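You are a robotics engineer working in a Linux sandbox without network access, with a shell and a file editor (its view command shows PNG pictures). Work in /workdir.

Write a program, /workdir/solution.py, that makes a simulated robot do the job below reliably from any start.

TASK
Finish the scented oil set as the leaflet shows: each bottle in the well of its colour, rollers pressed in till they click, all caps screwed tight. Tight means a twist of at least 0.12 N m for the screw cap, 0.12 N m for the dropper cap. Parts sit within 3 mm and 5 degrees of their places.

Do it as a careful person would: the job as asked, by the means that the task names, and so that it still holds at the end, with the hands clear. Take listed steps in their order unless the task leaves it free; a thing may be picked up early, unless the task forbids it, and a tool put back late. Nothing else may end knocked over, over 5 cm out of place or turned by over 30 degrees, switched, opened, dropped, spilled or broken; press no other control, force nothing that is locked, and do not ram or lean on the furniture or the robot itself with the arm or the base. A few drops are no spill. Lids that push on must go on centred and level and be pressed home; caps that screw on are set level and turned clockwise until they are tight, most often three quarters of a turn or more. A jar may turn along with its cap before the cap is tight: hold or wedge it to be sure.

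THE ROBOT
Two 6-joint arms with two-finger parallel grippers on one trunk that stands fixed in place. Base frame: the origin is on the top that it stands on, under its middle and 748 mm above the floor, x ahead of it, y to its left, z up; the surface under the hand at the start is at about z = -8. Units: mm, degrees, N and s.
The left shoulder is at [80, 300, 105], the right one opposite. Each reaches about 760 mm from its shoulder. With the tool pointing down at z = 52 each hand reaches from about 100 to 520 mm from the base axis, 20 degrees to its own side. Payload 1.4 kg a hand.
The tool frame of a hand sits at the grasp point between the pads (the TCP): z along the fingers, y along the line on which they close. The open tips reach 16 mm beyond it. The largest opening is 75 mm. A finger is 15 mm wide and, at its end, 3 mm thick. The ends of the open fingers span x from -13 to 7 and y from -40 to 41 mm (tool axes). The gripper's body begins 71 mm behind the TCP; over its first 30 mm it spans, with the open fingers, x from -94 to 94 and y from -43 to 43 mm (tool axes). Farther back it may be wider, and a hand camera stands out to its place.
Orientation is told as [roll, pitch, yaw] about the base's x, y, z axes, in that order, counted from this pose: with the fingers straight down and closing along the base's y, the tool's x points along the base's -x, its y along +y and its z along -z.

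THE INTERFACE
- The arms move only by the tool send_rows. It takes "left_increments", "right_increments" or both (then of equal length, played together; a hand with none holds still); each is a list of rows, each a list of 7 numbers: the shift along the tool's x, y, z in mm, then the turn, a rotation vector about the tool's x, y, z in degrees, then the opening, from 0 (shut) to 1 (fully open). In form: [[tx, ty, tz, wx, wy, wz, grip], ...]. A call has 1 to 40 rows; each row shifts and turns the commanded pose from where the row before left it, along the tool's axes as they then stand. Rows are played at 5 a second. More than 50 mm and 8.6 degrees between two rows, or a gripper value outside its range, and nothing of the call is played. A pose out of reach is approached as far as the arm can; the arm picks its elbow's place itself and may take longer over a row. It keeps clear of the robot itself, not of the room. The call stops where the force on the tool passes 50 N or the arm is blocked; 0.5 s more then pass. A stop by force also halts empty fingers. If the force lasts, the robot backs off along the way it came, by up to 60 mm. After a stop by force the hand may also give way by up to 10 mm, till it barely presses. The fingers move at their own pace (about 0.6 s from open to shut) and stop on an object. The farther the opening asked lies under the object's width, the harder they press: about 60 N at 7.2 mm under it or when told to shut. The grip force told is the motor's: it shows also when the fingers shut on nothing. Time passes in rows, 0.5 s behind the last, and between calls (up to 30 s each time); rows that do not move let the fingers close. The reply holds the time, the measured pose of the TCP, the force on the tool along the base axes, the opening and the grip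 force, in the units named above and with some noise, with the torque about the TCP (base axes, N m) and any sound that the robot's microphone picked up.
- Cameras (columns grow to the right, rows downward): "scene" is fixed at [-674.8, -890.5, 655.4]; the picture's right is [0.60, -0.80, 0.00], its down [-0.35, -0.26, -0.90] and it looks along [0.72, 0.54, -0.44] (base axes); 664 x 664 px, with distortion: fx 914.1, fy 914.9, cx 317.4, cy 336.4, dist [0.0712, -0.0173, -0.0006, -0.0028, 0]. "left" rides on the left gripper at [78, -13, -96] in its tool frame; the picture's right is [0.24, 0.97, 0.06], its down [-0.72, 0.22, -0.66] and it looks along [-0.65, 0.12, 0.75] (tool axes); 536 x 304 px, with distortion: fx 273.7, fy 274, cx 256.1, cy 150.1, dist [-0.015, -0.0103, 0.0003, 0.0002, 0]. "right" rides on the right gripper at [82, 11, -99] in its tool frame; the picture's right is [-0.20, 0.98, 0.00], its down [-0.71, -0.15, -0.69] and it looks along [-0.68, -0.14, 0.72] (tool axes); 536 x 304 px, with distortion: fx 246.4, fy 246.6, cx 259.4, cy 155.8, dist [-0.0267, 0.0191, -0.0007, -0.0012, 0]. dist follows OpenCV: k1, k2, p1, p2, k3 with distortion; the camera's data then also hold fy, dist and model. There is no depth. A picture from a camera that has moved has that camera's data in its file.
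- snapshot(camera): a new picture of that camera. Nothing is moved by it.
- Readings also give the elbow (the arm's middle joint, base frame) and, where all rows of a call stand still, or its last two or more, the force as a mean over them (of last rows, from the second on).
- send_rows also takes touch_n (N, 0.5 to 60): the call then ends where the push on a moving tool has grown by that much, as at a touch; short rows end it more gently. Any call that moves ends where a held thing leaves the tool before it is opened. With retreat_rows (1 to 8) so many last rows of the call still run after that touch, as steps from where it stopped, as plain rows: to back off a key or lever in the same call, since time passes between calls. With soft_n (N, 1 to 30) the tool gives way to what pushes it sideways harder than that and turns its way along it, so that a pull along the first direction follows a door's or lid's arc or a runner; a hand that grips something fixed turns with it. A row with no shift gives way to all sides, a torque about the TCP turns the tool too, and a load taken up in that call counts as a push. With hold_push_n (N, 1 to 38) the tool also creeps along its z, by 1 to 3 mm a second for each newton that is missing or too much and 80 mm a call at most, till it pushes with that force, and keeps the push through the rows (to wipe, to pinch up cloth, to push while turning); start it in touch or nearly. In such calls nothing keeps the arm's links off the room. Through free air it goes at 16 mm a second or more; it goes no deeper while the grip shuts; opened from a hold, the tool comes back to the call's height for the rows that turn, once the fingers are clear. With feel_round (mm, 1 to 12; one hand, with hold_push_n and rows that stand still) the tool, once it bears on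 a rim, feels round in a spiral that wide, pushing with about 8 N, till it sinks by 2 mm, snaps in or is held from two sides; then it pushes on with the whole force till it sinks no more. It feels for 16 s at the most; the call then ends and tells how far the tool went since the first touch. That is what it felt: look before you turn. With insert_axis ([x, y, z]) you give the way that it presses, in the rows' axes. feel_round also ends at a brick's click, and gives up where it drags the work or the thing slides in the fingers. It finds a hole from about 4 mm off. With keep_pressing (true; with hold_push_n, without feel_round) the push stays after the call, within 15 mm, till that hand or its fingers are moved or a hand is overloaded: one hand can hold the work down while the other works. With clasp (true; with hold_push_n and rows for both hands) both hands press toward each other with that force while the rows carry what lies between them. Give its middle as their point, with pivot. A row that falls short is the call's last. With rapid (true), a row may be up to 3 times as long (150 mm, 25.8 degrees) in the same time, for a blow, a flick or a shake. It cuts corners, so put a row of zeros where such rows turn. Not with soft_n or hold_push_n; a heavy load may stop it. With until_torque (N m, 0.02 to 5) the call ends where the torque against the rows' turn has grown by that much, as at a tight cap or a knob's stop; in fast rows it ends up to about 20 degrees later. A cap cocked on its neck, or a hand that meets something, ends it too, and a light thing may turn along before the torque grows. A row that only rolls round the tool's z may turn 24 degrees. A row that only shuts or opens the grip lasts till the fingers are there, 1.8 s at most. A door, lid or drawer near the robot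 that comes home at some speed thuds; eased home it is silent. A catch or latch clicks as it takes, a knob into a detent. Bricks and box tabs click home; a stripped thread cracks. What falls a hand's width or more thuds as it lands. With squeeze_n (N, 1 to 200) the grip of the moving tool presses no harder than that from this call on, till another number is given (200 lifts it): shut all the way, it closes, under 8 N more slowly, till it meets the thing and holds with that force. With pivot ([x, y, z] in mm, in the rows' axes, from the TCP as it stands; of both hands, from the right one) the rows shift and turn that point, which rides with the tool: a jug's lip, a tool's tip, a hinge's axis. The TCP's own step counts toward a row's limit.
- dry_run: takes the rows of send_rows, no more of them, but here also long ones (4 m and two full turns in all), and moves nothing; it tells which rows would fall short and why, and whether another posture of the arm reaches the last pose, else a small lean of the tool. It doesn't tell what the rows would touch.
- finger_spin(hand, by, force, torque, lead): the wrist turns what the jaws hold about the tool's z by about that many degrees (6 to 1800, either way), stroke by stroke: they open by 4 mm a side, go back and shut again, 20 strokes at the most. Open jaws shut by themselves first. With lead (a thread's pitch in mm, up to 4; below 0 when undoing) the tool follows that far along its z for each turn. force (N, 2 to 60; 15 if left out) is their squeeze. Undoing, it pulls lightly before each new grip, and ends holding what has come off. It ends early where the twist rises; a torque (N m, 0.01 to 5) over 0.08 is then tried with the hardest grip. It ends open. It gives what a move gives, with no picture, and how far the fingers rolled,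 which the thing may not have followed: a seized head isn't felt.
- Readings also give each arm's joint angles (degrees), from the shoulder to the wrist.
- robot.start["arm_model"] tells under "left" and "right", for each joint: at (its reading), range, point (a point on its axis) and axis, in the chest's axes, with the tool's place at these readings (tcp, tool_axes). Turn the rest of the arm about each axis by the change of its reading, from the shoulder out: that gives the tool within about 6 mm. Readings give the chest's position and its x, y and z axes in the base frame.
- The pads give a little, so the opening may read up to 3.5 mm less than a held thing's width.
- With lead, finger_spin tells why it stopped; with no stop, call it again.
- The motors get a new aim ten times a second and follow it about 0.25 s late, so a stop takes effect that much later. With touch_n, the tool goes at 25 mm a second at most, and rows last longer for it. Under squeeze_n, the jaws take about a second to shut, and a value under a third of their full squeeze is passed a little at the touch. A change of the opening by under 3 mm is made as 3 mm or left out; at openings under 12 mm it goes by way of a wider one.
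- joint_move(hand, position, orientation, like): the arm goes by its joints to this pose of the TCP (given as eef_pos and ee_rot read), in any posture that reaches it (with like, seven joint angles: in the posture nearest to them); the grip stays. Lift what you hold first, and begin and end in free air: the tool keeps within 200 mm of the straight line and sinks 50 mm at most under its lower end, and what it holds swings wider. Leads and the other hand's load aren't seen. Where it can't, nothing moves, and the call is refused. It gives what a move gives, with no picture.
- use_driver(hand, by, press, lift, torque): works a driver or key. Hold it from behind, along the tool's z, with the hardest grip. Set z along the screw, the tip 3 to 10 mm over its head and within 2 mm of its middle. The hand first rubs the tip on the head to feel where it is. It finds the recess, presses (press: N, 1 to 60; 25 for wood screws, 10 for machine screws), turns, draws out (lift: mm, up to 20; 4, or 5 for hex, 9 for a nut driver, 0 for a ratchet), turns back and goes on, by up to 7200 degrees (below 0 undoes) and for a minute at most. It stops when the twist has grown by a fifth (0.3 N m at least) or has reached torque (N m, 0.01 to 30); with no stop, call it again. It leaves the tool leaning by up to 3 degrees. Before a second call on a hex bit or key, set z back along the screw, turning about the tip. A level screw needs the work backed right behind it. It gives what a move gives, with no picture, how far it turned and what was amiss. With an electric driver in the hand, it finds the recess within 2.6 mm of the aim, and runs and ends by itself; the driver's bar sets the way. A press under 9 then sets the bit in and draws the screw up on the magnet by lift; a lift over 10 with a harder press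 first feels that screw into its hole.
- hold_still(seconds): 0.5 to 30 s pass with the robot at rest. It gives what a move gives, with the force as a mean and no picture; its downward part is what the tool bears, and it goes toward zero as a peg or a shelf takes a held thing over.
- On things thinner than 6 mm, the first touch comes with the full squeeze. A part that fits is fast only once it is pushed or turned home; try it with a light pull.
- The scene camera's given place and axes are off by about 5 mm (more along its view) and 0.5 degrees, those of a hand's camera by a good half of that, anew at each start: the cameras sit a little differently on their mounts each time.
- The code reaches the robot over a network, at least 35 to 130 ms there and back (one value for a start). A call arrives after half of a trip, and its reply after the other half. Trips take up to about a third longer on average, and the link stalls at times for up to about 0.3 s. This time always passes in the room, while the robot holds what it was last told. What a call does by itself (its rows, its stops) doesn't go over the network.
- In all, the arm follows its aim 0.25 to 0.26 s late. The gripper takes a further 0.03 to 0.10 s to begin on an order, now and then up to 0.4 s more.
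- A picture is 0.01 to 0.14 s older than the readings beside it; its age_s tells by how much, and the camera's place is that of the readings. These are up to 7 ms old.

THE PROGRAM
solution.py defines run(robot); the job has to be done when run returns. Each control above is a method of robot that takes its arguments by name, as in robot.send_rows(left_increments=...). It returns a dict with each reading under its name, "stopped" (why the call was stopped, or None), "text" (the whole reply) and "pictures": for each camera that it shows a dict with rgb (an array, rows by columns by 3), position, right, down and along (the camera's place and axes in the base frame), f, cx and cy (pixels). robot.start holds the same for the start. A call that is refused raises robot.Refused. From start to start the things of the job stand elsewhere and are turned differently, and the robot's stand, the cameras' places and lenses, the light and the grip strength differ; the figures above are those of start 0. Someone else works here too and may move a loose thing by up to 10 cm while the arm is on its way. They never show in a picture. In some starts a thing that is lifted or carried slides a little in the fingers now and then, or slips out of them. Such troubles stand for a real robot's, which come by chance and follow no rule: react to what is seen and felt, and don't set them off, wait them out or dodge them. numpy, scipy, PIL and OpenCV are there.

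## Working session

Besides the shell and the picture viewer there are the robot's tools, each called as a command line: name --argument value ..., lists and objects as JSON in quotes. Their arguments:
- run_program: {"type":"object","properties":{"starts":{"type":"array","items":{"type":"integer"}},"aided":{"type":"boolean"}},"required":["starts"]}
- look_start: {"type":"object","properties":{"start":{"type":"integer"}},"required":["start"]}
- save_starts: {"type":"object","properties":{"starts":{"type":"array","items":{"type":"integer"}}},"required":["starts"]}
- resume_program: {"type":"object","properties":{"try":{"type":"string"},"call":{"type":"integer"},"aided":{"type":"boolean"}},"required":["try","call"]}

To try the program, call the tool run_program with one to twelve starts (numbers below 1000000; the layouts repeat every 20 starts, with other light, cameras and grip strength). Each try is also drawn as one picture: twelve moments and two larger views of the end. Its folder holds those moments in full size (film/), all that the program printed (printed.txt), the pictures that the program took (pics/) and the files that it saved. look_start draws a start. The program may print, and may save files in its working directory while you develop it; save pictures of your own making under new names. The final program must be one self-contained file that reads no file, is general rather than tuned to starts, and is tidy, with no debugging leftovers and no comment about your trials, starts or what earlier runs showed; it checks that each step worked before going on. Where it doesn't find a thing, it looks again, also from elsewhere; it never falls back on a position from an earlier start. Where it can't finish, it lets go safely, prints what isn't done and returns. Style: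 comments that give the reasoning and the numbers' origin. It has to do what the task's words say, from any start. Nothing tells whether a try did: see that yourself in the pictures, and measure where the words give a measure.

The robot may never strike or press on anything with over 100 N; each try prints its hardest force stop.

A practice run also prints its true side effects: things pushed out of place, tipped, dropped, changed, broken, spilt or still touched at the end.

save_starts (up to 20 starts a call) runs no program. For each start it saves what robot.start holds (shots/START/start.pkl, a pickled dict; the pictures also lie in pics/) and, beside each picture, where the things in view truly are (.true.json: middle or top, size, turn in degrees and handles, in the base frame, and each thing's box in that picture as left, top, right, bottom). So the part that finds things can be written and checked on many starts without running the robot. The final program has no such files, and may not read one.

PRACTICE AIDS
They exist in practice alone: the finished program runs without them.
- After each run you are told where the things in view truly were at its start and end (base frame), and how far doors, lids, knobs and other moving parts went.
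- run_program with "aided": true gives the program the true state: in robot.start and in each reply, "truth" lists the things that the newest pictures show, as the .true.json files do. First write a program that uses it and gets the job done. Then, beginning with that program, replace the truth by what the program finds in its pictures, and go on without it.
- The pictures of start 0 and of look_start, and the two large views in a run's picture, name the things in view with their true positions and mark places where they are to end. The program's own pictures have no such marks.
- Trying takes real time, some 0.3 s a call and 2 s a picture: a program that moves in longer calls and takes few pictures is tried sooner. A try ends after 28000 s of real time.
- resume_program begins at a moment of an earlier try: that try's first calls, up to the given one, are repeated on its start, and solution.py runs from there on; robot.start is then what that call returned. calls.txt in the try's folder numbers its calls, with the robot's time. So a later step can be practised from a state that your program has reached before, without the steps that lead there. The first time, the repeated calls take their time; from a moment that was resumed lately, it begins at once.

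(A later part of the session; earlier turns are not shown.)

```bash
cd /workdir; cat src/a_head.py src/b_arm.py src/c_shapes.py
```

```text
"""Finish the scented oil set: bottles into their wells, rollers in, caps and dropper on."""
import collections
import contextlib
import functools
import itertools

import cv2
import numpy as np
from scipy import ndimage
from scipy.sparse.csgraph import dijkstra
from scipy.spatial import ConvexHull, KDTree
from scipy.spatial.transform import Rotation

# ----------------------------------------------------------------------------------------
# Geometry. Units are mm, degrees and N. Poses are 4 x 4 matrices, single or stacked.
# ----------------------------------------------------------------------------------------
X, Y, Z = np.eye(3)
RAD = np.pi / 180
inv = np.linalg.inv


def norm(v):
    return np.sqrt(np.einsum("...i,...i", v, v))


def unit(v):
    return v / np.maximum(norm(v), 1e-9)[..., None]


def shift(x=0.0, y=0.0, z=0.0):
    step = np.stack(np.broadcast_arrays(x, y, z), -1)
    pose = np.tile(np.eye(4), step.shape[:-1] + (1, 1))
    pose[..., :3, 3] = step
    return pose


def turn(axis, angle):
    """A turn about the axis "x", "y" or "z"."""
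    i, j = {"x": (1, 2), "y": (2, 0), "z": (0, 1)}[axis]
    angle = np.asarray(angle, float) * RAD
    pose = np.tile(np.eye(4), angle.shape + (1, 1))
    pose[..., i, i] = pose[..., j, j] = np.cos(angle)
    pose[..., j, i] = np.sin(angle)
    pose[..., i, j] = -np.sin(angle)
    return pose


def nudge(six):
    """The pose given by a shift and a rotation vector."""
    six = np.asarray(six, float)
    pose = shift(six[..., 0], six[..., 1], six[..., 2])
    pose[..., :3, :3] = Rotation.from_rotvec(six[..., 3:] * RAD).as_matrix()
    return pose


def as_six(pose):
    rotation = Rotation.from_matrix(pose[..., :3, :3]).as_rotvec() / RAD
    return np.concatenate([pose[..., :3, 3], rotation], -1)


def apply(pose, points):
    """One point (3) or many (n x 3), carried by each of the poses."""
    points = np.asarray(points, float)
    if points.ndim == 1:
        return pose[..., :3, :3] @ points + pose[..., :3, 3]
    return points @ np.swapaxes(pose[..., :3, :3], -1, -2) + pose[..., None, :3, 3]


def heading(v):
    return np.arctan2(v[..., 1], v[..., 0]) / RAD


def angle_between(a, b):
    return np.arccos(np.clip(np.sum(unit(a) * unit(b), -1), -1, 1)) / RAD


def grid(*axes):
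    """All combinations of the axes' values, as one flat array for each axis."""
    return [a.ravel() for a in np.meshgrid(*axes, indexing="ij")]


class Setback(Exception):
    """A step didn't work out. It can be tried again after a new look."""


class NoWay(Setback):
    """An arm can't get somewhere; it hasn't moved."""


def log(*a): pass  # DEV
def checkpoint(*a): pass  # DEV


# ----------------------------------------------------------------------------------------
# The arms. Link lengths are those of robot.start["arm_model"]; both arms are described
# with the right arm's signs for the six joints that move.
# ----------------------------------------------------------------------------------------
SIDE = {"left": 1, "right": -1}
OTHER = {"left": "right", "right": "left"}
UPPER_ARM, FOREARM, WRIST_DROP, WRIST_TO_TCP = 264.0, (245.0, 60.0), 74.0, (-44.0, 0.0, -166.3)
JOINT_LOW = np.array([-145, -60, 20, -86.8, 8, -116.5])  # less the folded and stretched ends
JOINT_HIGH = np.array([145, 115, 165, 86.8, 172, 116.5])
DOWN = turn("y", 180)  # the tool's axes at roll = pitch = yaw = 0
STIFFNESS = np.array([80, 80, 80, 10, 10, 10]) * RAD  # N m a degree, measured by pressing
FRICTION = np.array([0.17, 0.52, 0.47, 0.34, 0.32, 0.34])  # degrees that a joint trails its aim
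FREE_FORCE = 10  # N: the most that friction alone makes of the force reading


def shoulder(hand):
    return np.array([60.0, 300.0 * SIDE[hand], 105.0])


def links(hand, q):
    """The frames of turret, upper arm, forearm, wrist, hand and tool."""
    q = np.moveaxis(np.asarray(q, float), -1, 0)
    steps = [shift(*shoulder(hand)) @ turn("z", q[0]),
             shift(20) @ turn("y", q[1]),
             shift(z=UPPER_ARM) @ turn("y", q[2] - 90),
             shift(FOREARM[0], 0, FOREARM[1]) @ turn("y", q[3] - 90),
             shift(z=-WRIST_DROP) @ turn("x", 90 - q[4]),
             turn("z", -q[5]) @ shift(*WRIST_TO_TCP) @ DOWN]
    return list(itertools.accumulate(steps, np.matmul))


def joints_for(hand, tool):
    """The joint angles that give a tool pose, elbow up; NaN where it is too far."""
    axes = tool[..., :3, :3] @ DOWN[:3, :3]
    wrist = tool[..., :3, 3] - axes @ WRIST_TO_TCP - shoulder(hand)
    swing = heading(wrist)
    axes = turn("z", -swing)[..., :3, :3] @ axes
    pitch = np.arctan2(axes[..., 0, 2], axes[..., 2, 2])
    lean = np.arcsin(np.clip(axes[..., 1, 2], -1, 1))
    roll = np.arctan2(-axes[..., 1, 0], axes[..., 1, 1])
    out = norm(wrist[..., :2]) - 20 + WRIST_DROP * np.sin(pitch)
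    up = wrist[..., 2] + WRIST_DROP * np.cos(pitch)
    forearm = np.hypot(*FOREARM)
    cosine = (out ** 2 + up ** 2 - UPPER_ARM ** 2 - forearm ** 2) / (2 * UPPER_ARM * forearm)
    bend = np.arccos(np.where(np.abs(cosine) < 1, cosine, np.nan))
    lift = np.arctan2(out, up) - np.arctan2(forearm * np.sin(bend), UPPER_ARM + forearm * cosine)
    elbow = bend + np.arctan2(FOREARM[1], FOREARM[0])
    angles = [swing * RAD, lift, elbow, pitch - lift - elbow + np.pi, lean + np.pi / 2, roll]
    return np.stack(angles, -1) / RAD


def joint_room(q):
    """Degrees left to the nearest joint limit."""
    return np.nan_to_num(np.minimum(q - JOINT_LOW, JOINT_HIGH - q).min(-1), nan=-99.0)


def joint_axes(frames):
    """A point on each joint's axis, and the axis."""
    along = (Z, Y, Y, Y, -X, Z)
    axes = np.stack([f[..., :3, :3] @ a for f, a in zip(frames, along)], -2)
    return np.stack([f[..., :3, 3] for f in frames[:5] + frames[4:5]], -2), axes


def levers(hand, q, point):
    """How a point on the tool moves, in mm for each radian of each joint (6 x 3)."""
    frames = links(hand, q)
    origins, axes = joint_axes(frames)
    return np.cross(axes, apply(frames[-1], point)[..., None, :] - origins)


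def weight_torques(hand, q):
    """Roughly what the arm's weight puts on each joint, in N m. Only the pattern counts:
    how far a joint yields to it is estimated from the pictures."""
    frames = links(hand, q)
    origins, axes = joint_axes(frames)
    torques = np.zeros(np.shape(q))
    masses = [(1.47, (0, 0, 132)), (0.98, (122, 0, 54)), (0.47, (55, 0, -60)),
              (0.4, (0, 0, -37)), (0.7, (-44, 0, -86))]
    for link, (kg, centre) in enumerate(masses, 1):
        arm = (apply(frames[link], centre)[..., None, :] - origins) / 1000
        torques[..., :link + 1] += np.sum(axes * np.cross(arm, -9.81 * kg * Z), -1)[..., :link + 1]
    return torques


def read_tool(reply, hand):
    tool = shift(*reply[f"{hand}_eef_pos"])
    tool[:3, :3] = Rotation.from_euler("xyz", reply[f"{hand}_ee_rot"], degrees=True).as_matrix()
    return tool @ DOWN


Posture = collections.namedtuple("Posture", "q way width")


class Slipped(Setback):
    """What a hand held has left it."""


class Arm:
    """Drives one arm by its joint angles, as the motors read them.

    Each joint sticks until its aim is some tenths of a degree away, which makes several
    millimetres at the fingers. So the aim is kept ahead of each joint: by its friction in
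    the direction in which it is to go, and by a droop. Both are learnt from the readings.
    """

    def __init__(self, robot, hand, listener):
        self.robot, self.hand, self.listener = robot, hand, listener
        self.take_reading(robot.start)
        self.aim, self.aim_known = self.q.copy(), False
        self.opening = self.width
        self.way = np.zeros(6)  # +1 or -1: how each joint moved last
        self.droop = self.free_droop = np.zeros(6)  # as it is now, and as it was last in free air
        self.friction = FRICTION.copy()
        self.lead_cov = np.diag([0.3 ** 2] * 6 + [0.04 ** 2] * 6)
        self.sounds, self.at_work = "", False  # at work: with its fingers round a thing
        self.barred = [np.full(6, 999.0)]  # postures at which the robot has stopped the arm short of its body
        self.report()

    def report(self):
        self.listener(self.hand, Posture(self.q, self.way, self.width))

    def take_reading(self, reply):
        self.reply = reply
        self.q = joints_for(self.hand, read_tool(reply, self.hand))
        self.width = reply[f"{self.hand}_grip_width"]
        self.force = np.array(reply[f"{self.hand}_force"])
        self.moment = np.array(reply[f"{self.hand}_moment"])

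    def note(self, reply):
        before = self.q
        self.take_reading(reply)
        self.way = np.where(np.abs(self.q - before) > 0.12, np.sign(self.q - before), self.way)
        self.report()
        self.sounds += str(reply.get("heard", ""))

    def jump(self, q):
        """Set the aim outright, in free air. Rows only add to it, each call with some error."""
        tool = links(self.hand, q)[-1] @ DOWN
        angles = Rotation.from_matrix(tool[:3, :3]).as_euler("xyz", degrees=True)
        self.note(self.robot.joint_move(
            hand=self.hand, position=tool[:3, 3].tolist(), orientation=angles.tolist(),
            like=self.reply[f"{self.hand}_joint angles"]))
        self.aim, self.aim_known, self.droop = np.array(q, float), True, np.zeros(6)
        self.lead_cov[:6, :6] += 0.3 ** 2 * np.eye(6)

    def lose_aim(self):
        """The robot has moved the aim by itself. The droop makes up for that till the next jump."""
        self.aim, self.aim_known = self.q + self.droop, False
        self.lead_cov[:6, :6] += 0.5 ** 2 * np.eye(6)

    def send(self, aims, pace=1.0, **options):
        """Play aims for the joints as rows, cut up to stay under 50 mm and 8.6 degrees."""
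        path = [self.aim]
        for aim in np.clip(aims, JOINT_LOW - [0, 20, 4, 0, 4, 0], JOINT_HIGH):
            begin = path[-1]
            tools = links(self.hand, np.linspace(begin, aim, 9))[-1]
            steps = as_six(inv(tools[:-1]) @ tools[1:])
            count = int(8 / pace * max(norm(steps[:, :3]).max() / 42, norm(steps[:, 3:]).max() / 7.8)) + 1
            path += list(np.linspace(begin, aim, count + 1)[1:])
        tools = links(self.hand, np.array(path))[-1]
        rows = [[*step, min(self.opening / 75, 1.0)]
                for step in as_six(inv(tools[:-1]) @ tools[1:]).tolist()]
        for first in range(0, len(rows), 40):
            chunk = rows[first:first + 40]
            self.note(self.robot.send_rows(**{f"{self.hand}_increments": chunk}, **options))
            self.aim = path[first + len(chunk)]
            reason = self.reply["stopped"] or next((key for key in self.reply if "out of reach" in key), None)
            if reason:
                log("STOP", [l for l in self.reply["text"].splitlines() if "reach" in l or "stop" in l])  # DEV
                self.lose_aim()
                self.barred += [self.q] * ("robot's body" in self.reply["text"])
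                raise (Slipped if "left the tool" in reason else Setback)(f"the {self.hand} arm was stopped: {reason}")

    def lead_for(self, force, point, q=None):
        """The lead that makes a point of the tool press with a force."""
        return levers(self.hand, self.q if q is None else q, point) @ force / 1000 / STIFFNESS

    def follow(self, path, push=0.0, contact=np.zeros(6), **options):
        """Go through a list of joint angles. The aim of a joint that is to stay goes to the
        middle of its dead band. `push` is a further lead, to press on something. `contact` is
        the lag that a touch may cause, which isn't learnt as droop; with None, nothing is."""
        start, last, way, aims = self.q, self.q, np.zeros(6), []
        for q in path:
            going = np.abs(q - last) > 0.015
            way = np.where(going, np.sign(q - last), way)
            last = np.where(going, q, last)
            aims.append(q + self.droop + way * self.friction)
        self.send(np.add(aims, push), **options)
        gone = self.q - start
        self.lead_cov[:6, :6] += (0.035 ** 2 + 0.2 ** 2 * min(np.abs(gone).max() / 20, 2)) * np.eye(6)
        if norm(self.force) > 1.7 * FREE_FORCE:
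            self.droop = self.free_droop
            raise Setback(f"the {self.hand} hand has met something")
        if contact is not None and norm(self.force) < FREE_FORCE:
            way = np.where((way == 0) & (np.abs(gone) > 0.2), np.sign(gone), way)
            self.learn_leads(way, 0.1 ** 2 * np.eye(6) + np.outer(contact, contact) + np.diag(100 * (way == 0)))

    def learn_leads(self, way, noise):
        """A Kalman filter's update, from how far the joints have stayed behind their aims."""
        slopes = np.hstack([np.eye(6), np.diag(way)])
        gain = self.lead_cov @ slopes.T @ inv(slopes @ self.lead_cov @ slopes.T + noise)
        change = gain @ (self.aim - self.q - self.droop - way * self.friction)
        self.droop = np.clip(self.droop + change[:6], -6, 6)
        self.friction = np.clip(self.friction + change[6:], 0.3 * FRICTION, 1.5 * FRICTION)
        self.lead_cov -= gain @ slopes @ self.lead_cov

    def grip(self, opening, **options):
        self.opening = float(opening)
        self.send([self.aim], **options)


# ----------------------------------------------------------------------------------------
# Shapes, measured in close pictures. The set comes in sizes some percent apart, all parts
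# alike: these are the dimensions at scale 1, and the scale is estimated at each start.
# ----------------------------------------------------------------------------------------
class Solid:
    """A convex body, given by its corners."""

    def __init__(self, corners):
        self.corners = np.asarray(corners, float)
        self.planes = np.unique(ConvexHull(self.corners).equations.round(5), axis=0)
        self.centre = (self.corners.min(0) + self.corners.max(0)) / 2
        self.radius = norm(self.corners - self.centre).max()

    def gap(self, points):
        """Distance from the body; it errs on the short side near edges."""
        return (points @ self.planes[:, :3].T + self.planes[:, 3]).max(-1)

    def passage(self, eye, points, margin):
        """Where the line from each point (0) to the eye (1) enters the body, grown by the
        margin, and where it leaves by each face."""
        height = points @ self.planes[:, :3].T + self.planes[:, 3] - margin
        climb = (eye - points) @ self.planes[:, :3].T + 1e-9
        crossing = -height / climb
        return np.where(climb < 0, crossing, 0).max(-1), np.where(climb > 0, crossing, 1)

    def hides(self, eye, points, margin):
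        enters, leaves = self.passage(eye, points, margin)
        return enters < leaves.min(-1)


def box(xs, ys, zs):
    return Solid(list(itertools.product(xs, ys, zs)))


def circle(radius, z, count=16, x=0.0, y=0.0):
    a = np.linspace(0, 2 * np.pi, count + 1)
    return np.stack([x + radius * np.cos(a), y + radius * np.sin(a), np.full_like(a, z)], 1)


def rectangle(half_x, half_y, z, x=0.0, y=0.0):
    signs = np.array([[1, 1, 0], [-1, 1, 0], [-1, -1, 0], [1, -1, 0], [1, 1, 0]])
    return signs * [half_x, half_y, 0] + [x, y, z]


def turned(*profile):
    """A round body from (radius, z) pairs."""
    return Solid(np.vstack([circle(radius, z) for radius, z in profile]))


class Shape:
    """What a thing fills (solids) and how it looks (edges, and spots of known colour)."""

    def __init__(self, *solids, step=1.5):
        self.solids, self.step = list(solids), step
        self.creases = np.zeros((0, 6))  # point and direction
        self.flanks = np.zeros((0, 4))  # radius, z and their slopes along a round body
        self.spots = {}

    def line(self, corners):
        corners = np.asarray(corners, float)
        for a, b in zip(corners, corners[1:]):
            self.creases = np.vstack([self.creases, self.samples(a, b)])

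    def rim(self, radius, z, x=0.0, y=0.0):
        points = circle(radius, z, int(6.28 * radius / self.step) + 4, x, y)[1:]
        along = np.cross(Z, points - [x, y, z]) / radius
        self.creases = np.vstack([self.creases, np.hstack([points, along])])

    def lathe(self, *profile):
        self.solids.append(turned(*profile))
        for a, b in zip(np.array(profile, float), np.array(profile[1:], float)):
            self.flanks = np.vstack([self.flanks, self.samples(a, b)])

    def samples(self, a, b):
        count = int(norm(b - a) / self.step + 0.777)
        share = (np.arange(count)[:, None] + 0.5) / max(count, 1)
        return np.hstack([a + share * (b - a), np.tile(unit(b - a), (count, 1))])

    def edges(self, eye):
        """Points and directions of the creases and of the outline as seen from the eye (or
        from each of several), and which of them exist."""
        radius, z, widening, rise = np.tile(self.flanks, (2, 1)).T
        eye = eye[..., None, :]
        cosine = (radius + (eye[..., 2] - z) * widening / rise) / (norm(eye[..., :2]) + 1e-6)
        around = np.arccos(np.clip(cosine, -1, 1)) * np.repeat([1, -1], len(self.flanks))
        c, s = np.cos(heading(eye) * RAD + around), np.sin(heading(eye) * RAD + around)
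        outline = np.broadcast_arrays(radius * c, radius * s, z, widening * c, widening * s, rise)
        creases = np.broadcast_to(self.creases, eye.shape[:-2] + self.creases.shape)
        return (np.concatenate([creases, np.stack(outline, -1)], -2),
                np.concatenate([np.ones(creases.shape[:-1], bool), np.abs(cosine) < 0.95], -1))

    def hides(self, eye, points, margin):
        return np.any([solid.hides(eye, points, margin) for solid in self.solids], 0)

    def bounds(self):
        return Solid(np.vstack([solid.corners for solid in self.solids]))


D = dict(floor=6, wz=0, lz=0.72, rh=25.53, rx=36.52, ry=124.86, wx=8.59, wp=60, ws=12.58, wb=16.64, lx=-23.35, lhx=9.01, lhy=25.01,
         hx=18.23, hy0=92, hy1=-55.09, hy2=-94.65, hh=15.71, ht=57.74, ho=70, hp=47.97, hr=4.89, hto=-74.8, htr=3.76, htx=17.84,
         b_half=12, b_sh=54.81, b_nz=57.86, b_top=68, b_lh=10.05, b_l0=7.78, b_l1=52.03,
         m_half=16, m_sh=58.09, m_nz=61.85, m_top=72, m_lh=14.22, m_l0=10.66, m_l1=55.27, nr=7.03, bore=4.9, nrim=6.75, bev=0.54,
         p_r=4.61, p_l=8, p_e=4.3, p_c=-7.2, h_e=5.7, h_t=9.3, h_r=7.37, h_l=7.73, ball=5, balltop=12.8, c_r=11.41, c_l=30, c_e=10.61, c_in=8.54,
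         d_r=12.26, d_l=17.72, d_in=8.5, d_top=46.08, d_b=7.17, d_n=5.12, d_tip=-50.11, d_pr=2.63,
         fx=5.85, fz=15.7, fx0=-3.9, ft0=2.7, ft1=7.62, fz1=-11.99, ft2=22.28, fsx=-54.43, fsy=2.24, fy0=-0.44)
COLOURS = ("lavender", "rose", "mint", "marigold")


def rack_shape(D):
    wells = [(k * D["wp"], half) for k, half in zip((1.5, 0.5, -0.5, -1.5), (D["ws"],) * 3 + (D["wb"],))]
    across, height = (-D["rx"], D["rx"]), (0, D["rh"])
    shape = Shape(box(across, (-D["ry"], D["ry"]), (0, D["floor"])), step=5)
    shape.solids += [box((-13, 13), (-150, 150), (0, 3)), box((-6, 6), (-145, 145), (0, 6))]  # brackets, screws
    ends = [D["ry"], *(y + side * half for y, half in wells for side in (1, -1)), -D["ry"]]
    shape.solids += [box(across, ys, height) for ys in zip(ends[::2], ends[1::2])]
    outline = rectangle(D["rx"], D["ry"], D["rh"])
    shape.line(outline)
    for corner in outline[:4]:
        shape.line([corner, corner * [1, 1, 0]])
    for y, half in wells:
        shape.solids += [box((side * D["rx"], D["wx"] + side * half), (y - 30, y + 30), height) for side in (1, -1)]
        shape.line(rectangle(half, half, D["rh"] + D["wz"], D["wx"], y))
        shape.line(rectangle(D["lhx"], D["lhy"], D["rh"] + D["lz"], D["lx"], y))
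    return shape


def holder_shape(D):
    shape = Shape(box((-D["hx"], D["hx"]), (D["hy2"], D["hy0"]), (0, D["hh"])),
                  box((-D["htx"], D["htx"]), (D["hy2"], D["hy1"]), (0, D["ht"])), step=4)
    for x in (-1, 1):
        shape.line([(x * D["hx"], D["hy0"], 0), (x * D["hx"], D["hy0"], D["hh"]), (x * D["hx"], D["hy1"], D["hh"])])
        shape.line([(x * D["htx"], D["hy1"], D["hh"]), (x * D["htx"], D["hy1"], D["ht"]),
                    (x * D["htx"], D["hy2"], D["ht"]), (x * D["htx"], D["hy2"], 0)])
    for x, y, z in ((D["hx"], D["hy0"], D["hh"]), (D["htx"], D["hy1"], D["ht"]), (D["htx"], D["hy2"], D["ht"])):
        shape.line([(-x, y, z), (x, y, z)])
    for k in range(3):
        shape.rim(D["hr"], D["hh"], y=D["ho"] - k * D["hp"])
    shape.rim(D["htr"], D["ht"], y=D["hto"])
    shape.spots["warm"] = np.stack(grid([-11, 11], np.arange(-50, 90, 12), [D["hh"]]), 1)
    return shape


def bottle_shape(D, colour):
    k = "m_" if colour == "marigold" else "b_"
    half, shoulders, neck, top, label, low, high = (D[k + n] for n in ("half", "sh", "nz", "top", "lh", "l0", "l1"))
    shape = Shape(Solid(np.vstack([rectangle(half, half, 0), rectangle(half, half, shoulders),
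                                   circle(D["nr"], neck)])), step=2.5)
    shape.lathe((D["nr"], neck), (D["nr"], top))
    shape.rim(D["nrim"], top)
    corner = half - D["bev"]
    faces = turn("z", [0, 90, 180, 270])
    for face in faces:
        shape.line(apply(face, [(corner, corner, 3), (corner, corner, shoulders), (corner, -corner, shoulders)]))
        shape.line(apply(face, [(half, label, low), (half, label, high), (half, -label, high),
                                (half, -label, low), (half, label, low)]))
    shape.spots[colour] = apply(faces, np.stack(grid([half], [2.5 - label, label - 2.5], [16, 28, 34, 39]), 1)).reshape(-1, 3)
    shape.spots["dark"] = np.vstack([circle(half - 2.5, neck - 1, 8), circle(D["nr"], top - 4, 8)])
    return shape


def roller_shape(D):
    shape = Shape(step=1.2)
    shape.lathe((D["p_e"], -D["p_l"]), (D["p_r"], D["p_c"]), (D["p_r"], 0))
    shape.lathe((D["h_r"], 0), (D["h_r"], D["h_l"]), (D["h_e"], D["h_t"]))
    shape.lathe((D["ball"], D["h_t"]), (0.62 * D["ball"], D["balltop"] - 0.9), (0.5, D["balltop"]))
    for radius, z in ((D["p_e"], -D["p_l"]), (D["p_r"], -0.1), (D["h_r"], 0), (D["h_r"], D["h_l"]), (D["ball"], D["h_t"])):
        shape.rim(radius, z)
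    shape.spots["pale"] = np.vstack([circle(D["h_r"], 2, 10), circle(D["h_r"], 5.5, 10), circle(D["p_r"], -5, 10)])
    return shape


def cap_shape(D):
    shape = Shape()
    shape.lathe((D["c_r"], 0), (D["c_r"], D["c_l"]))
    for radius, z in ((D["c_r"], 0), (D["c_in"], 0), (D["c_e"], D["c_l"])):
        shape.rim(radius, z)
    shape.spots["warm"] = np.vstack([circle(D["c_r"], z, 10) for z in (4, 15, 26)] + [circle(5, D["c_l"], 8)])
    shape.spots["dark"] = circle(4, 0, 8)
    return shape


def dropper_shape(D):
    shape = Shape(step=2)
    shape.lathe((D["d_r"], 0), (D["d_r"], D["d_l"]))
    shape.lathe((D["d_n"], D["d_l"]), *[(D["d_b"] * np.cos(a), D["d_top"] - D["d_b"] * (1 - np.sin(a))) for a in (0, 0.5, 1, 1.5)])
    shape.lathe((1.5, D["d_tip"]), (D["d_pr"], D["d_tip"] + 9), (D["d_pr"], 0))
    for radius, z in ((D["d_r"], 0), (D["d_r"] - 0.3, D["d_l"])):
        shape.rim(radius, z)
    shape.spots["black"] = np.vstack([circle(D["d_r"], z, 10) for z in (4, 15)] + [circle(D["d_b"], z, 8) for z in (30, 38)])
    return shape


def finger_shape(D, side):
    """A finger in the tool's axes, with its pad at y = 0."""
    mirror = [1, side, 1]
    back = np.array([(D["fx"], D["ft0"], D["fz"]), (D["fx"], D["ft1"], D["fz1"]), (D["fx"], D["ft2"], -47)])
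    slope = np.array([(D["fx0"], D["fy0"], D["fz"]), (D["fsx"], D["fsy"], -38)])
    knee = slope[0] + (slope[1] - slope[0]) * (D["fz"] - D["fz1"]) / (D["fz"] + 38)
    waist = [back[1], (D["fx"], 0, D["fz1"]), knee, knee + [0, 4, 0]]
    tip = [back[0], (D["fx"], D["fy0"], D["fz"]), slope[0], (D["fx0"], D["ft0"], D["fz"])]
    root = [back[2], (D["fx"], 2, -47), (-52, 2, -47), (-52, 21, -47), slope[1]]
    shape = Shape(Solid(np.array(tip + waist) * mirror), Solid(np.array(waist + root) * mirror),
                  box((-92, D["fx"]), (2 * side, 22 * side), (-62, -46)), step=1.5)
    shape.line(back * mirror)
    shape.line(slope * mirror)
    shape.step = 0.7
    shape.line(np.array([tip[0], tip[3], tip[2]]) * mirror)
    return shape


def all_shapes(D):
    return {"rack": rack_shape(D), "holder": holder_shape(D), "roller": roller_shape(D),
            "cap": cap_shape(D), "dropper": dropper_shape(D),
            "finger+": finger_shape(D, 1), "finger-": finger_shape(D, -1),
            "palm": Shape(box((-92, 16), (-66, 66), (-84, -58)), box((-76, -12), (-32, 32), (-200, -84))),
            **{colour: bottle_shape(D, colour) for colour in COLOURS}}


SHAPES = all_shapes(D)
MIDDLE = {"rack": 0, "holder": 0, "roller": 4.5, "cap": 15, "dropper": 10, **dict.fromkeys(COLOURS, 30)}
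ROBOT_BASE = [(Shape(turned((56, 0), (56, 60)), turned((42, 60), (42, 90)), Solid(np.vstack([rectangle(24, 22, 90), rectangle(24, 22, 600, -220)]))), np.eye(4))]
ROBOT_BASE += [(Shape(box((-44, 44), (-114, 114), (0, 15)), box((-37, 45), (-42, 42), (20, 110))),
                shift(*shoulder(hand)[:2])) for hand in SIDE]
```

```bash
cd /workdir; cat src/d_world.py
```

```text
# ----------------------------------------------------------------------------------------
# Pictures, and the estimate of where everything is.
# ----------------------------------------------------------------------------------------
# Colours: hue with its leeway in degrees, then saturation and brightness (the table's is 1),
# each as the value that doesn't fit at all and the value that fits fully.
TINTS = {"dark": (0, 180, (-1, 0), (0.65, 0.42)), "black": (0, 180, (0.5, 0.3), (0.6, 0.45)),
         "white": (0, 180, (0.28, 0.16), (0.45, 0.65)), "pale": (0, 180, (0.36, 0.22), (0.3, 0.48)),
         "warm": (35, 28, (0.2, 0.35), (0.2, 0.35)),
         "lavender": (268, 17, (0.12, 0.27), (0.25, 0.4)), "rose": (335, 17, (0.12, 0.27), (0.25, 0.4)),
         "mint": (138, 30, (0.12, 0.27), (0.25, 0.4)), "marigold": (30, 17, (0.12, 0.27), (0.25, 0.4))}


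def ramp(value, zero, one):
    return np.clip((value - zero) / (one - zero), 0, 1)


def pixels_at(image, uv):
    flat = uv.reshape(-1, uv.shape[-2], 2).astype(np.float32)
    found = cv2.remap(image, flat, None, cv2.INTER_LINEAR, borderMode=cv2.BORDER_REPLICATE)
    return found.reshape(uv.shape[:-1] + image.shape[2:])


def kept_awhile(method):
    """A property that is stored for the last few pictures only, as it takes megabytes."""
    return property(functools.lru_cache(2)(method))


class View:
    """One picture of a hand camera, with the readings of both arms at that moment."""

    def __init__(self, hand, picture, postures):
        self.hand, self.postures, self.rgb = hand, postures, picture["rgb"]
        self.focal = np.array([picture["f"], picture.get("fy", picture["f"])])
        self.centre = np.array([picture["cx"], picture["cy"]])
        self.distortion = picture.get("dist", np.zeros(5))
        self.size = np.array(self.rgb.shape[1::-1])
        self.pose = None  # the camera's place, set by World
        self.hands = []  # the grippers as they stood, for what they hide

    @property
    def eye(self):
        return self.pose[:3, 3]

    @kept_awhile
    def image(self):
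        """Colours as shares of the table's, which takes out the light and the camera's cast.
        The table is the brighter part of what is smooth and nearly grey."""
        image = cv2.GaussianBlur(self.rgb.astype(np.float32), (0, 0), 0.7)
        small = image[::4, ::4].reshape(-1, 3)
        small = small[small.min(1) > 0.55 * small.max(1)]
        level = small.mean(1)
        return image / np.median(small[level >= 0.7 * np.percentile(level, 90)], 0)

    @kept_awhile
    def slopes(self):
        return [cv2.Sobel(self.image, -1, *order, scale=1 / 8) for order in ((1, 0), (0, 1))]

    @property
    def busy(self):
        return cv2.magnitude(*(cv2.cvtColor(slope, cv2.COLOR_RGB2GRAY) for slope in self.slopes))

    def edge_maps(self):
        """For eight directions across an edge, how much each pixel looks like one (0 to 255)."""
        maps = []
        for angle in np.arange(8) * np.pi / 8:
            strength = edge_strength(*self.slopes, np.cos(angle), np.sin(angle))
            crest = strength / (cv2.dilate(strength, np.ones((3, 3))) + 1e-6)
            maps.append(255 * crest ** 2 * strength ** 2 / (strength ** 2 + 0.025 ** 2))
        return np.array(maps, np.uint8)

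    def tints(self):
        return cv2.cvtColor(cv2.convertScaleAbs(self.image, alpha=160), cv2.COLOR_RGB2HSV_FULL)

    def colour(self, name):
        """How well each pixel fits a colour (0 to 255)."""
        hue, leeway, saturation, brightness = TINTS[name]
        levels = np.arange(256)
        fits = np.dstack([ramp(np.abs((levels * 360 / 256 - hue + 180) % 360 - 180), leeway + 15, leeway),
                          ramp(levels / 255, *saturation), 255 * ramp(levels / 160, *brightness)])
        return functools.reduce(np.multiply, cv2.split(cv2.LUT(self.tints, fits.astype(np.float32))))

    def project(self, points):
        """Pixel places of points, and whether they are inside the picture."""
        local = apply(inv(self.pose), points)
        x, y = np.moveaxis(local[..., :2] / np.maximum(local[..., 2:], 1), -1, 0)
        k1, k2, p1, p2, k3 = self.distortion
        r2 = np.minimum(x * x + y * y, 3)  # the lens model folds back outside the picture
        bulge = 1 + r2 * (k1 + r2 * (k2 + r2 * k3))
        uv = np.stack([x * bulge + 2 * p1 * x * y + p2 * (r2 + 2 * x * x),
                       y * bulge + 2 * p2 * x * y + p1 * (r2 + 2 * y * y)], -1)
        uv = uv * self.focal + self.centre
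        return uv, (local[..., 2] > 20) & (r2 < 3) & np.all((uv > 3) & (uv < self.size - 4), -1)

    def rays(self, uv):
        """Unit vectors from the camera through pixel places."""
        flat = cv2.undistortPoints(((uv - self.centre) / self.focal)[:, None], np.eye(3), np.array(self.distortion))
        return unit(np.insert(flat[:, 0], 2, 1, axis=1)) @ self.pose[:3, :3].T

    def across(self, points, directions):
        """Pixel places of edge points, and unit vectors across the edges."""
        uv = self.project(points)[0]
        along = unit(self.project(points + 0.1 * directions)[0] - uv)
        return uv, along[:, ::-1] * [1, -1]

    def find_edges(self, uv, across, reach):
        """How far across from each place the picture has an edge, and how clear it is."""
        steps = np.arange(-reach - 0.5, reach + 0.6, 0.5)
        places = uv[:, None] + steps[:, None] * across[:, None]
        strength = edge_strength(*(pixels_at(s, places) for s in self.slopes),
                                 across[:, 0, None, None], across[:, 1, None, None])
        before, here, after = strength[:, :-2], strength[:, 1:-1], strength[:, 2:]
        crest = (here > before) & (here >= after)
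        best = (crest * np.sqrt(here) * np.exp(-(steps[1:-1] / reach) ** 2)).argmax(1)
        before, here, after, crest = (a[np.arange(len(uv)), best] for a in (before, here, after, crest))
        fine = 0.25 * (after - before) / np.maximum(2 * here - before - after, 1e-6)
        return steps[best + 1] + crest * fine, crest * ramp(here, 0.012, 0.04)


def edge_strength(slope_x, slope_y, cos, sin):
    """The change of colour across a direction, less that along it."""
    cos, sin = np.float32(cos), np.float32(sin)
    across, along = slope_x * cos + slope_y * sin, slope_y * cos - slope_x * sin
    return np.sqrt(np.maximum((across * across - 2 * along * along) @ np.ones(3, np.float32), 0))


class Thing:
    """Something on the table or, with a carrier, in that hand. Its pose is the anchor,
    nudged by six numbers of the estimate."""

    def __init__(self, kind, slot):
        self.kind, self.slot, self.shape = kind, slot, SHAPES[kind]
        self.anchor = self.spread = self.carrier = self.last_seen = None


# What lies between the motors' readings and the truth: (usual value, spread) of each term.
ARM_ERRORS = {
    "base": ([0, 0, 1, 0, -1.2, 0], [4, 4, 6, 0.3, 0.5, 0.3]),  # against the table's top, z = 0
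    "zero": (0, [1, 0.6, 0.6, 2.5, 2, 2.5]),  # of each joint, degrees
    "gain": (0, 0.0015),
    "sag": ([0, 0.06, 0.045, 0.41, 0.82, 0.82], [0, 0.03, 0.03, 0.15, 0.25, 0]),  # degrees a N m
    "play": ([0.14, 0.03, 0.02, 0.03, 0.03, 0.05], 0.025),  # a link trails its motor
    "mount": (0, [2.3, 2.3, 4, 0.25, 0.25, 0.2]),  # of the camera
    "slack": (0, [0.06, 0.05, 0.05, 0.06, 0.06, 0.08]),  # the rest, new with each posture
}
SURPRISE = 100  # a fit that asks for more change than this has most likely taken the wrong edges


class World:
    """A Kalman filter over the arms' errors, the set's scale and the poses of all things.

    The hands are some degrees off their readings, and the parts need a fraction of a
    millimetre. So every picture is fitted with the edges of the known shapes, which
    corrects the arm and the things together.
    """

    def __init__(self, start):
        self.x, self.cov = np.zeros(0), np.zeros((0, 0))
        self.scale_slot = self.reserve([1.0], [0.05])
        self.slots = {hand: {name: self.reserve(np.zeros(6) + usual, np.zeros(6) + spread)
                             for name, (usual, spread) in ARM_ERRORS.items()} for hand in SIDE}
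        self.usual, self.first_doubt = self.x.copy(), np.diag(self.cov).copy()
        self.mounts, self.postures, self.things = {}, {}, []
        self.fixtures = list(ROBOT_BASE)  # what is only in the way: shapes and their poses
        self.table = np.full(MAP.shape[:2], 999.0)  # each place's distance from the free part's end
        for hand in SIDE:
            picture = start["pictures"][hand]
            camera = shift(*picture["position"])
            axes = np.stack([picture[name] for name in ("right", "down", "along")], 1)
            camera[:3, :3] = Rotation.from_matrix(axes).as_matrix()
            self.mounts[hand] = inv(read_tool(start, hand)) @ camera

    def reserve(self, values, spreads):
        slot = np.arange(len(values)) + len(self.x)
        self.x = np.append(self.x, values)
        self.cov = np.pad(self.cov, (0, len(values)))
        self.cov[slot, slot] = np.square(spreads)
        return slot

    @property
    def scale(self):
        return self.x[self.scale_slot[0]]

    def add(self, kind):
        self.things.append(Thing(kind, self.reserve(np.zeros(6), np.zeros(6))))
        return self.things[-1]

    def put(self, thing, pose, spread, carrier=None):
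        """Start afresh on a thing. Pose and spread are in the table's or the carrier's axes."""
        thing.anchor, thing.spread, thing.carrier = pose, spread, carrier
        self.x[thing.slot] = self.cov[thing.slot] = self.cov[:, thing.slot] = 0
        root = np.kron(np.eye(2), pose[:3, :3].T) * spread
        self.cov[np.ix_(thing.slot, thing.slot)] = root @ root.T

    def lose(self, thing):
        if thing.anchor is not None:
            thing.last_seen = self.middle(thing) * [1, 1, 0]
        thing.anchor = thing.carrier = None

    def pin(self, thing):
        """Measure all else from this thing, by taking its pose as exact."""
        shared = self.cov[:, thing.slot]
        self.cov -= shared @ np.linalg.pinv(shared[thing.slot], 1e-9) @ shared.T

    @contextlib.contextmanager
    def reconsidering(self):
        """To go over the same pictures again, now from close to the answer: the estimate is
        doubted as at first, and at the end its head start is taken out of the result."""
        count = len(self.usual)
        head_start = (self.x[:count] - self.usual) / (self.first_doubt + 1e-12)
        self.cov[:count] = self.cov[:, :count] = 0
        self.cov[:count, :count] = np.diag(self.first_doubt)
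        yield
        self.x -= self.cov[:, :count] @ head_start

    def known(self):
        return [thing for thing in self.things if thing.anchor is not None]

    def set_posture(self, hand, posture):
        """Take an arm's new readings. The farther it went, the less of its slack is known."""
        old, self.postures[hand] = self.postures.get(hand, posture), posture
        slot = self.slots[hand]["slack"]
        kept = np.exp(-np.abs(posture.q - old.q).max() / 15) * np.where(posture.way == old.way, 1, 0.8)
        self.x[slot] *= kept
        self.cov[slot] *= kept[:, None]
        self.cov[:, slot] *= kept
        self.cov[slot, slot] += (1 - kept ** 2) * np.square(ARM_ERRORS["slack"][1])

    def joint_errors(self, hand, q, way, x):
        term = {name: x[..., slot] for name, slot in self.slots[hand].items()}
        return (term["zero"] + term["slack"] + term["gain"] * (q - [0, 10, 90, 60, 90, 0])
                + term["sag"] * weight_torques(hand, q) - term["play"] * way)

    def base(self, hand, x):
        foot = shift(*shoulder(hand)[:2])
        return foot @ nudge(x[..., self.slots[hand]["base"]]) @ inv(foot)

    def frames(self, hand, q=None, x=None):
        """Where the links truly are, at these readings or at the present ones."""
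        x, posture = self.x if x is None else x, self.postures[hand]
        q, base = posture.q if q is None else q, self.base(hand, x)
        return [base @ frame for frame in links(hand, q + self.joint_errors(hand, q, posture.way, x))]

    def tool(self, hand, x=None):
        return self.frames(hand, x=x)[-1]

    def joints(self, hand, tool):
        """The readings at which the tool is truly at this pose."""
        true = joints_for(hand, inv(self.base(hand, self.x)) @ tool)
        q = true - self.x[self.slots[hand]["zero"]]
        return true - self.joint_errors(hand, q, self.postures[hand].way, self.x)

    def mount(self, hand, x=None):
        return self.mounts[hand] @ nudge((self.x if x is None else x)[..., self.slots[hand]["mount"]])

    def camera(self, hand, x=None):
        return self.tool(hand, x=x) @ self.mount(hand, x)

    def own_pose(self, thing, x=None):
        return thing.anchor @ nudge((self.x if x is None else x)[..., thing.slot])

    def pose(self, thing, x=None):
        pose = self.own_pose(thing, x)
        return self.tool(thing.carrier, x=x) @ pose if thing.carrier else pose

    def middle(self, thing):
        return apply(self.sized(self.pose(thing)), MIDDLE[thing.kind] * Z)

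    def sized(self, pose, x=None):
        """A pose that also brings a shape to the set's scale."""
        scale = (self.x if x is None else x)[..., self.scale_slot, None]
        return pose * (scale * [1, 1, 1, 0] + [0, 0, 0, 1])

    def gripper(self, hand, x=None):
        """Shapes and poses of two fingers and the rest of the gripper."""
        tool, half = self.tool(hand, x=x), self.postures[hand].width / 2
        return [(SHAPES["finger+"], tool @ shift(y=half)), (SHAPES["finger-"], tool @ shift(y=-half)),
                (SHAPES["palm"], tool)]

    def bodies(self, without=()):
        return self.fixtures + [(thing.shape, self.sized(self.pose(thing)))
                            for thing in self.known() if thing not in without]

    def enter(self, view):
        """Go to the moment of a picture."""
        for hand, posture in view.postures.items():
            self.set_posture(hand, posture)
        view.pose = self.camera(view.hand)
        view.hands = self.gripper("left") + self.gripper("right")

    def doubt(self, view, thing):
        """By how many millimetres a thing may be off where the camera expects it."""
        spread = np.sqrt(np.abs(np.diag(self.cov))) + 1e-9
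        trials = self.x + np.vstack([0 * spread, np.diag(spread)])
        places = (inv(self.camera(view.hand, trials)) @ self.pose(thing, trials))[:, :3, 3]
        slopes = (places[1:] - places[0]) / spread[:, None]
        return np.sqrt(np.trace(slopes.T @ self.cov @ slopes))

    def fit(self, view, thing, found_at, limit=np.inf):
        """Correct the estimate by the edges of a thing, from the pose at which a search saw it."""
        target = (thing.shape, lambda x: self.sized(self.pose(thing, x), x), self.bodies([thing]) + view.hands, found_at)
        return self.fit_shapes(view, [target], (3, 3, 2, 1.5), limit)

    def fit_fingers(self, view, hand=None):
        """Its own fingers show how a camera sits on the hand; those of the other hand tie the
        two arms together."""
        self.enter(view)
        hand, reach, limit = (hand, 6, SURPRISE) if hand else (view.hand, 12, np.inf)
        parts, targets = self.gripper(hand), []
        view.hands = self.gripper(OTHER[hand])
        for k in (0, 1):
            (shape, pose), others = parts[k], [parts[1 - k], parts[2], *self.bodies()]
            found = match([view], shape, pose[None], others, reach, 0.5, view.pose[:3, :2].T)
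            log("  finger", found.score, int(found.count), (found.pose - pose)[:3, 3])  # DEV
            if found.score > 0.3:
                targets.append((shape, lambda x, k=k: self.gripper(hand, x)[k][1], others + view.hands, found.pose))
        return bool(targets) and self.fit_shapes(view, targets, (4, 4, 3, 2, 1.5), limit)

    def fit_shapes(self, view, targets, reaches, limit):
        """The filter's update, repeated with ever less reach for the edges. It is dropped if it
        moves the estimate by more than a limit, in squared standard deviations."""
        prior, count = self.x.copy(), len(self.x)
        step = 1e-3 * np.sqrt(np.abs(np.diag(self.cov))) + 1e-9
        trials = prior + np.vstack([np.zeros(count), np.diag(step)])
        to_camera = inv(self.camera(view.hand, trials))
        changes = [to_camera @ place(trials) for _, place, _, _ in targets]
        changes = [(c[1:, :3] - c[0, :3]).reshape(count, 12) / step[:, None] for c in changes]
        for round_, reach in enumerate(reaches):
            normal, pull = np.zeros((count, count)), np.zeros(count)
            for (shape, place, others, found_at), change in zip(targets, changes):
                slopes, offsets, clear, noise = self.edge_rows(view, shape, place(self.x), others, change,
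                                                        reach, None if round_ else found_at)
                if found_at is None or round_:
                    clear = clear / (1 + (offsets / (0.4 * reach)) ** 2) ** 2
                # Neighbouring edge points share their errors: all of a thing's count as 25 at most.
                weights = clear / noise ** 2 * min(0.5, 25 / (clear.sum() + 1e-6))
                normal += slopes.T @ (weights[:, None] * slopes)
                pull += slopes.T @ (weights * offsets)
            cov = np.linalg.solve(np.eye(count) + self.cov @ normal, self.cov)
            pull += normal @ (self.x - prior)
            self.x = prior + cov @ pull
            view.pose = self.camera(view.hand)
        self.surprise = (self.x - prior) @ (pull - normal @ (self.x - prior))  # DEV
        likely = (self.x - prior) @ (pull - normal @ (self.x - prior)) < limit
        if not likely: log("  REJECT", self.surprise)  # DEV
        self.x, self.cov = (self.x, (cov + cov.T) / 2) if likely else (prior, self.cov)
        self.enter(view)
        return likely

    def edge_rows(self, view, shape, pose, others, change, reach, found_at):
        """For a shape's visible edge points: how each would move with the estimate, and how
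        far off the picture shows it."""
        edges, shown = visible_edges(view, shape, pose, others)
        own = edges[shown, :3]
        if len(own) < 4:
            return np.zeros((0, len(self.x))), np.zeros(0), np.zeros(0), 1.0
        uv, across = view.across(apply(pose, own), edges[shown, 3:] @ pose[:3, :3].T)
        if found_at is None:
            offsets, clear = view.find_edges(uv, across, reach)
        else:
            offsets = np.sum(across * (view.project(apply(found_at, own))[0] - uv), 1)
            clear = np.ones(len(uv))
        local = apply(inv(view.pose) @ pose, own)
        sideways = across * view.focal / local[:, 2:]
        moves = np.hstack([sideways, -np.sum(sideways * local[:, :2], 1)[:, None] / local[:, 2:]])
        lever = np.hstack([own, np.ones((len(own), 1))])
        noise = np.hypot(0.36, 0.15 * view.focal[0] / local[:, 2])  # pixels; the shapes are good to 0.15 mm
        self.last = (shown, moves, uv, across)  # DEV
        return (moves[:, :, None] * lever[:, None]).reshape(-1, 12) @ change.T, offsets, clear, noise


def hidden(eye, points, bodies, margin=1.5):
    """Whether any of the bodies lies between the eye and each point."""
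    rays, covered = unit(points - eye), np.zeros(len(points), bool)
    for shape, pose in bodies:
        centre = apply(pose, shape.bounds.centre) - eye
        passes = centre @ centre - np.maximum(rays @ centre, 0) ** 2
        near = ~covered & (passes < (1.15 * shape.bounds.radius + margin) ** 2)
        if near.any():
            back = inv(pose)
            covered[near] = shape.hides(apply(back, eye), apply(back, points[near]), margin)
    return covered


def in_sight(view, shape, pose, own, others, wanted=True):
    """Which of a shape's own points the picture shows, at one pose or at each of several."""
    eye, points = apply(inv(pose), view.eye), apply(pose, own)
    shown = wanted & view.project(points)[1]
    if shown.any():
        shown &= ~shape.hides(eye[..., None, :], own, -0.55)
        shown[shown] = ~hidden(view.eye, points[shown], others)
    return shown


def visible_edges(view, shape, pose, others, every=1):
    eye = apply(inv(pose), view.eye)
    edges, exists = shape.edges(eye)
    edges, exists = edges[..., ::every, :], exists[..., ::every]
    broadside = np.abs(np.sum(unit(edges[..., :3] - eye[..., None, :]) * edges[..., 3:], -1)) < 0.95
    return edges, in_sight(view, shape, pose, edges[..., :3], others, exists & broadside)


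Match = collections.namedtuple("Match", "score pose edges colour count")
# Scores for a thing where it is expected, for one that is sought, and for one that is plain to see.
SEEN, FOUND, PLAIN = 0.25, 0.3, 0.36


def match(views, shape, poses, others, reach, step, axes=(X, Y), every=1):
    """Try each pose, shifted along two axes, against the edges and colours of the pictures."""
    steps = step * np.arange(-round(reach / step), round(reach / step) + 1)
    shifts = np.stack(grid(steps, steps)).astype(np.float32)
    names = ["edges", *shape.spots]
    sums = {name: np.zeros((len(poses), shifts.shape[1])) for name in names}
    counts = {name: np.zeros((len(poses), 1)) for name in names}
    for view, name in itertools.product(views, names):
        if name == "edges":
            edges, shown = visible_edges(view, shape, poses, others + view.hands, every)
            points = apply(poses, edges[..., :3])[shown]
            directions = (edges[..., 3:] @ np.swapaxes(poses[:, :3, :3], 1, 2))[shown]
            uv, across = view.across(points, directions)
            maps, layer = view.edge_maps, np.round(heading(across) / 22.5).astype(int) % 8
        else:
            shown = in_sight(view, shape, poses, shape.spots[name], others + view.hands)
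            points = apply(poses, shape.spots[name])[shown]
            uv = view.project(points)[0]
            maps, layer = view.colour(name), np.zeros(len(uv), int)
        moves = np.stack([view.project(points + axis)[0] - uv for axis in axes], -1)
        u, v = (np.clip(moves[:, k].astype(np.float32) @ shifts + (uv[:, k, None] + 0.5).astype(np.float32),
                        0, view.size[k] - 1).astype(np.int32) for k in (0, 1))
        values = maps.ravel()[(layer[:, None] * view.size[1] + v) * view.size[0] + u]
        owner = np.arange(len(poses))[:, None] == np.nonzero(shown)[0]
        sums[name] += owner.astype(np.float32) @ values / 255
        counts[name] += shown.sum(1, keepdims=True)
    edges = sums["edges"] / (counts["edges"] + 8)  # a few points can fit by chance
    colour = np.ones_like(edges)
    for name in shape.spots:
        colour *= (sums[name] + 2.4) / (counts[name] + 3)  # what is unseen counts as 0.8
    score = edges * np.sqrt(colour)
    best = np.unravel_index(score.argmax(), score.shape)
    pose = shift(*(shifts[:, best[1]] @ np.array(axes))) @ poses[best[0]]
    return Match(score[best], pose, edges[best], colour[best], counts["edges"][best[0], 0])
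```

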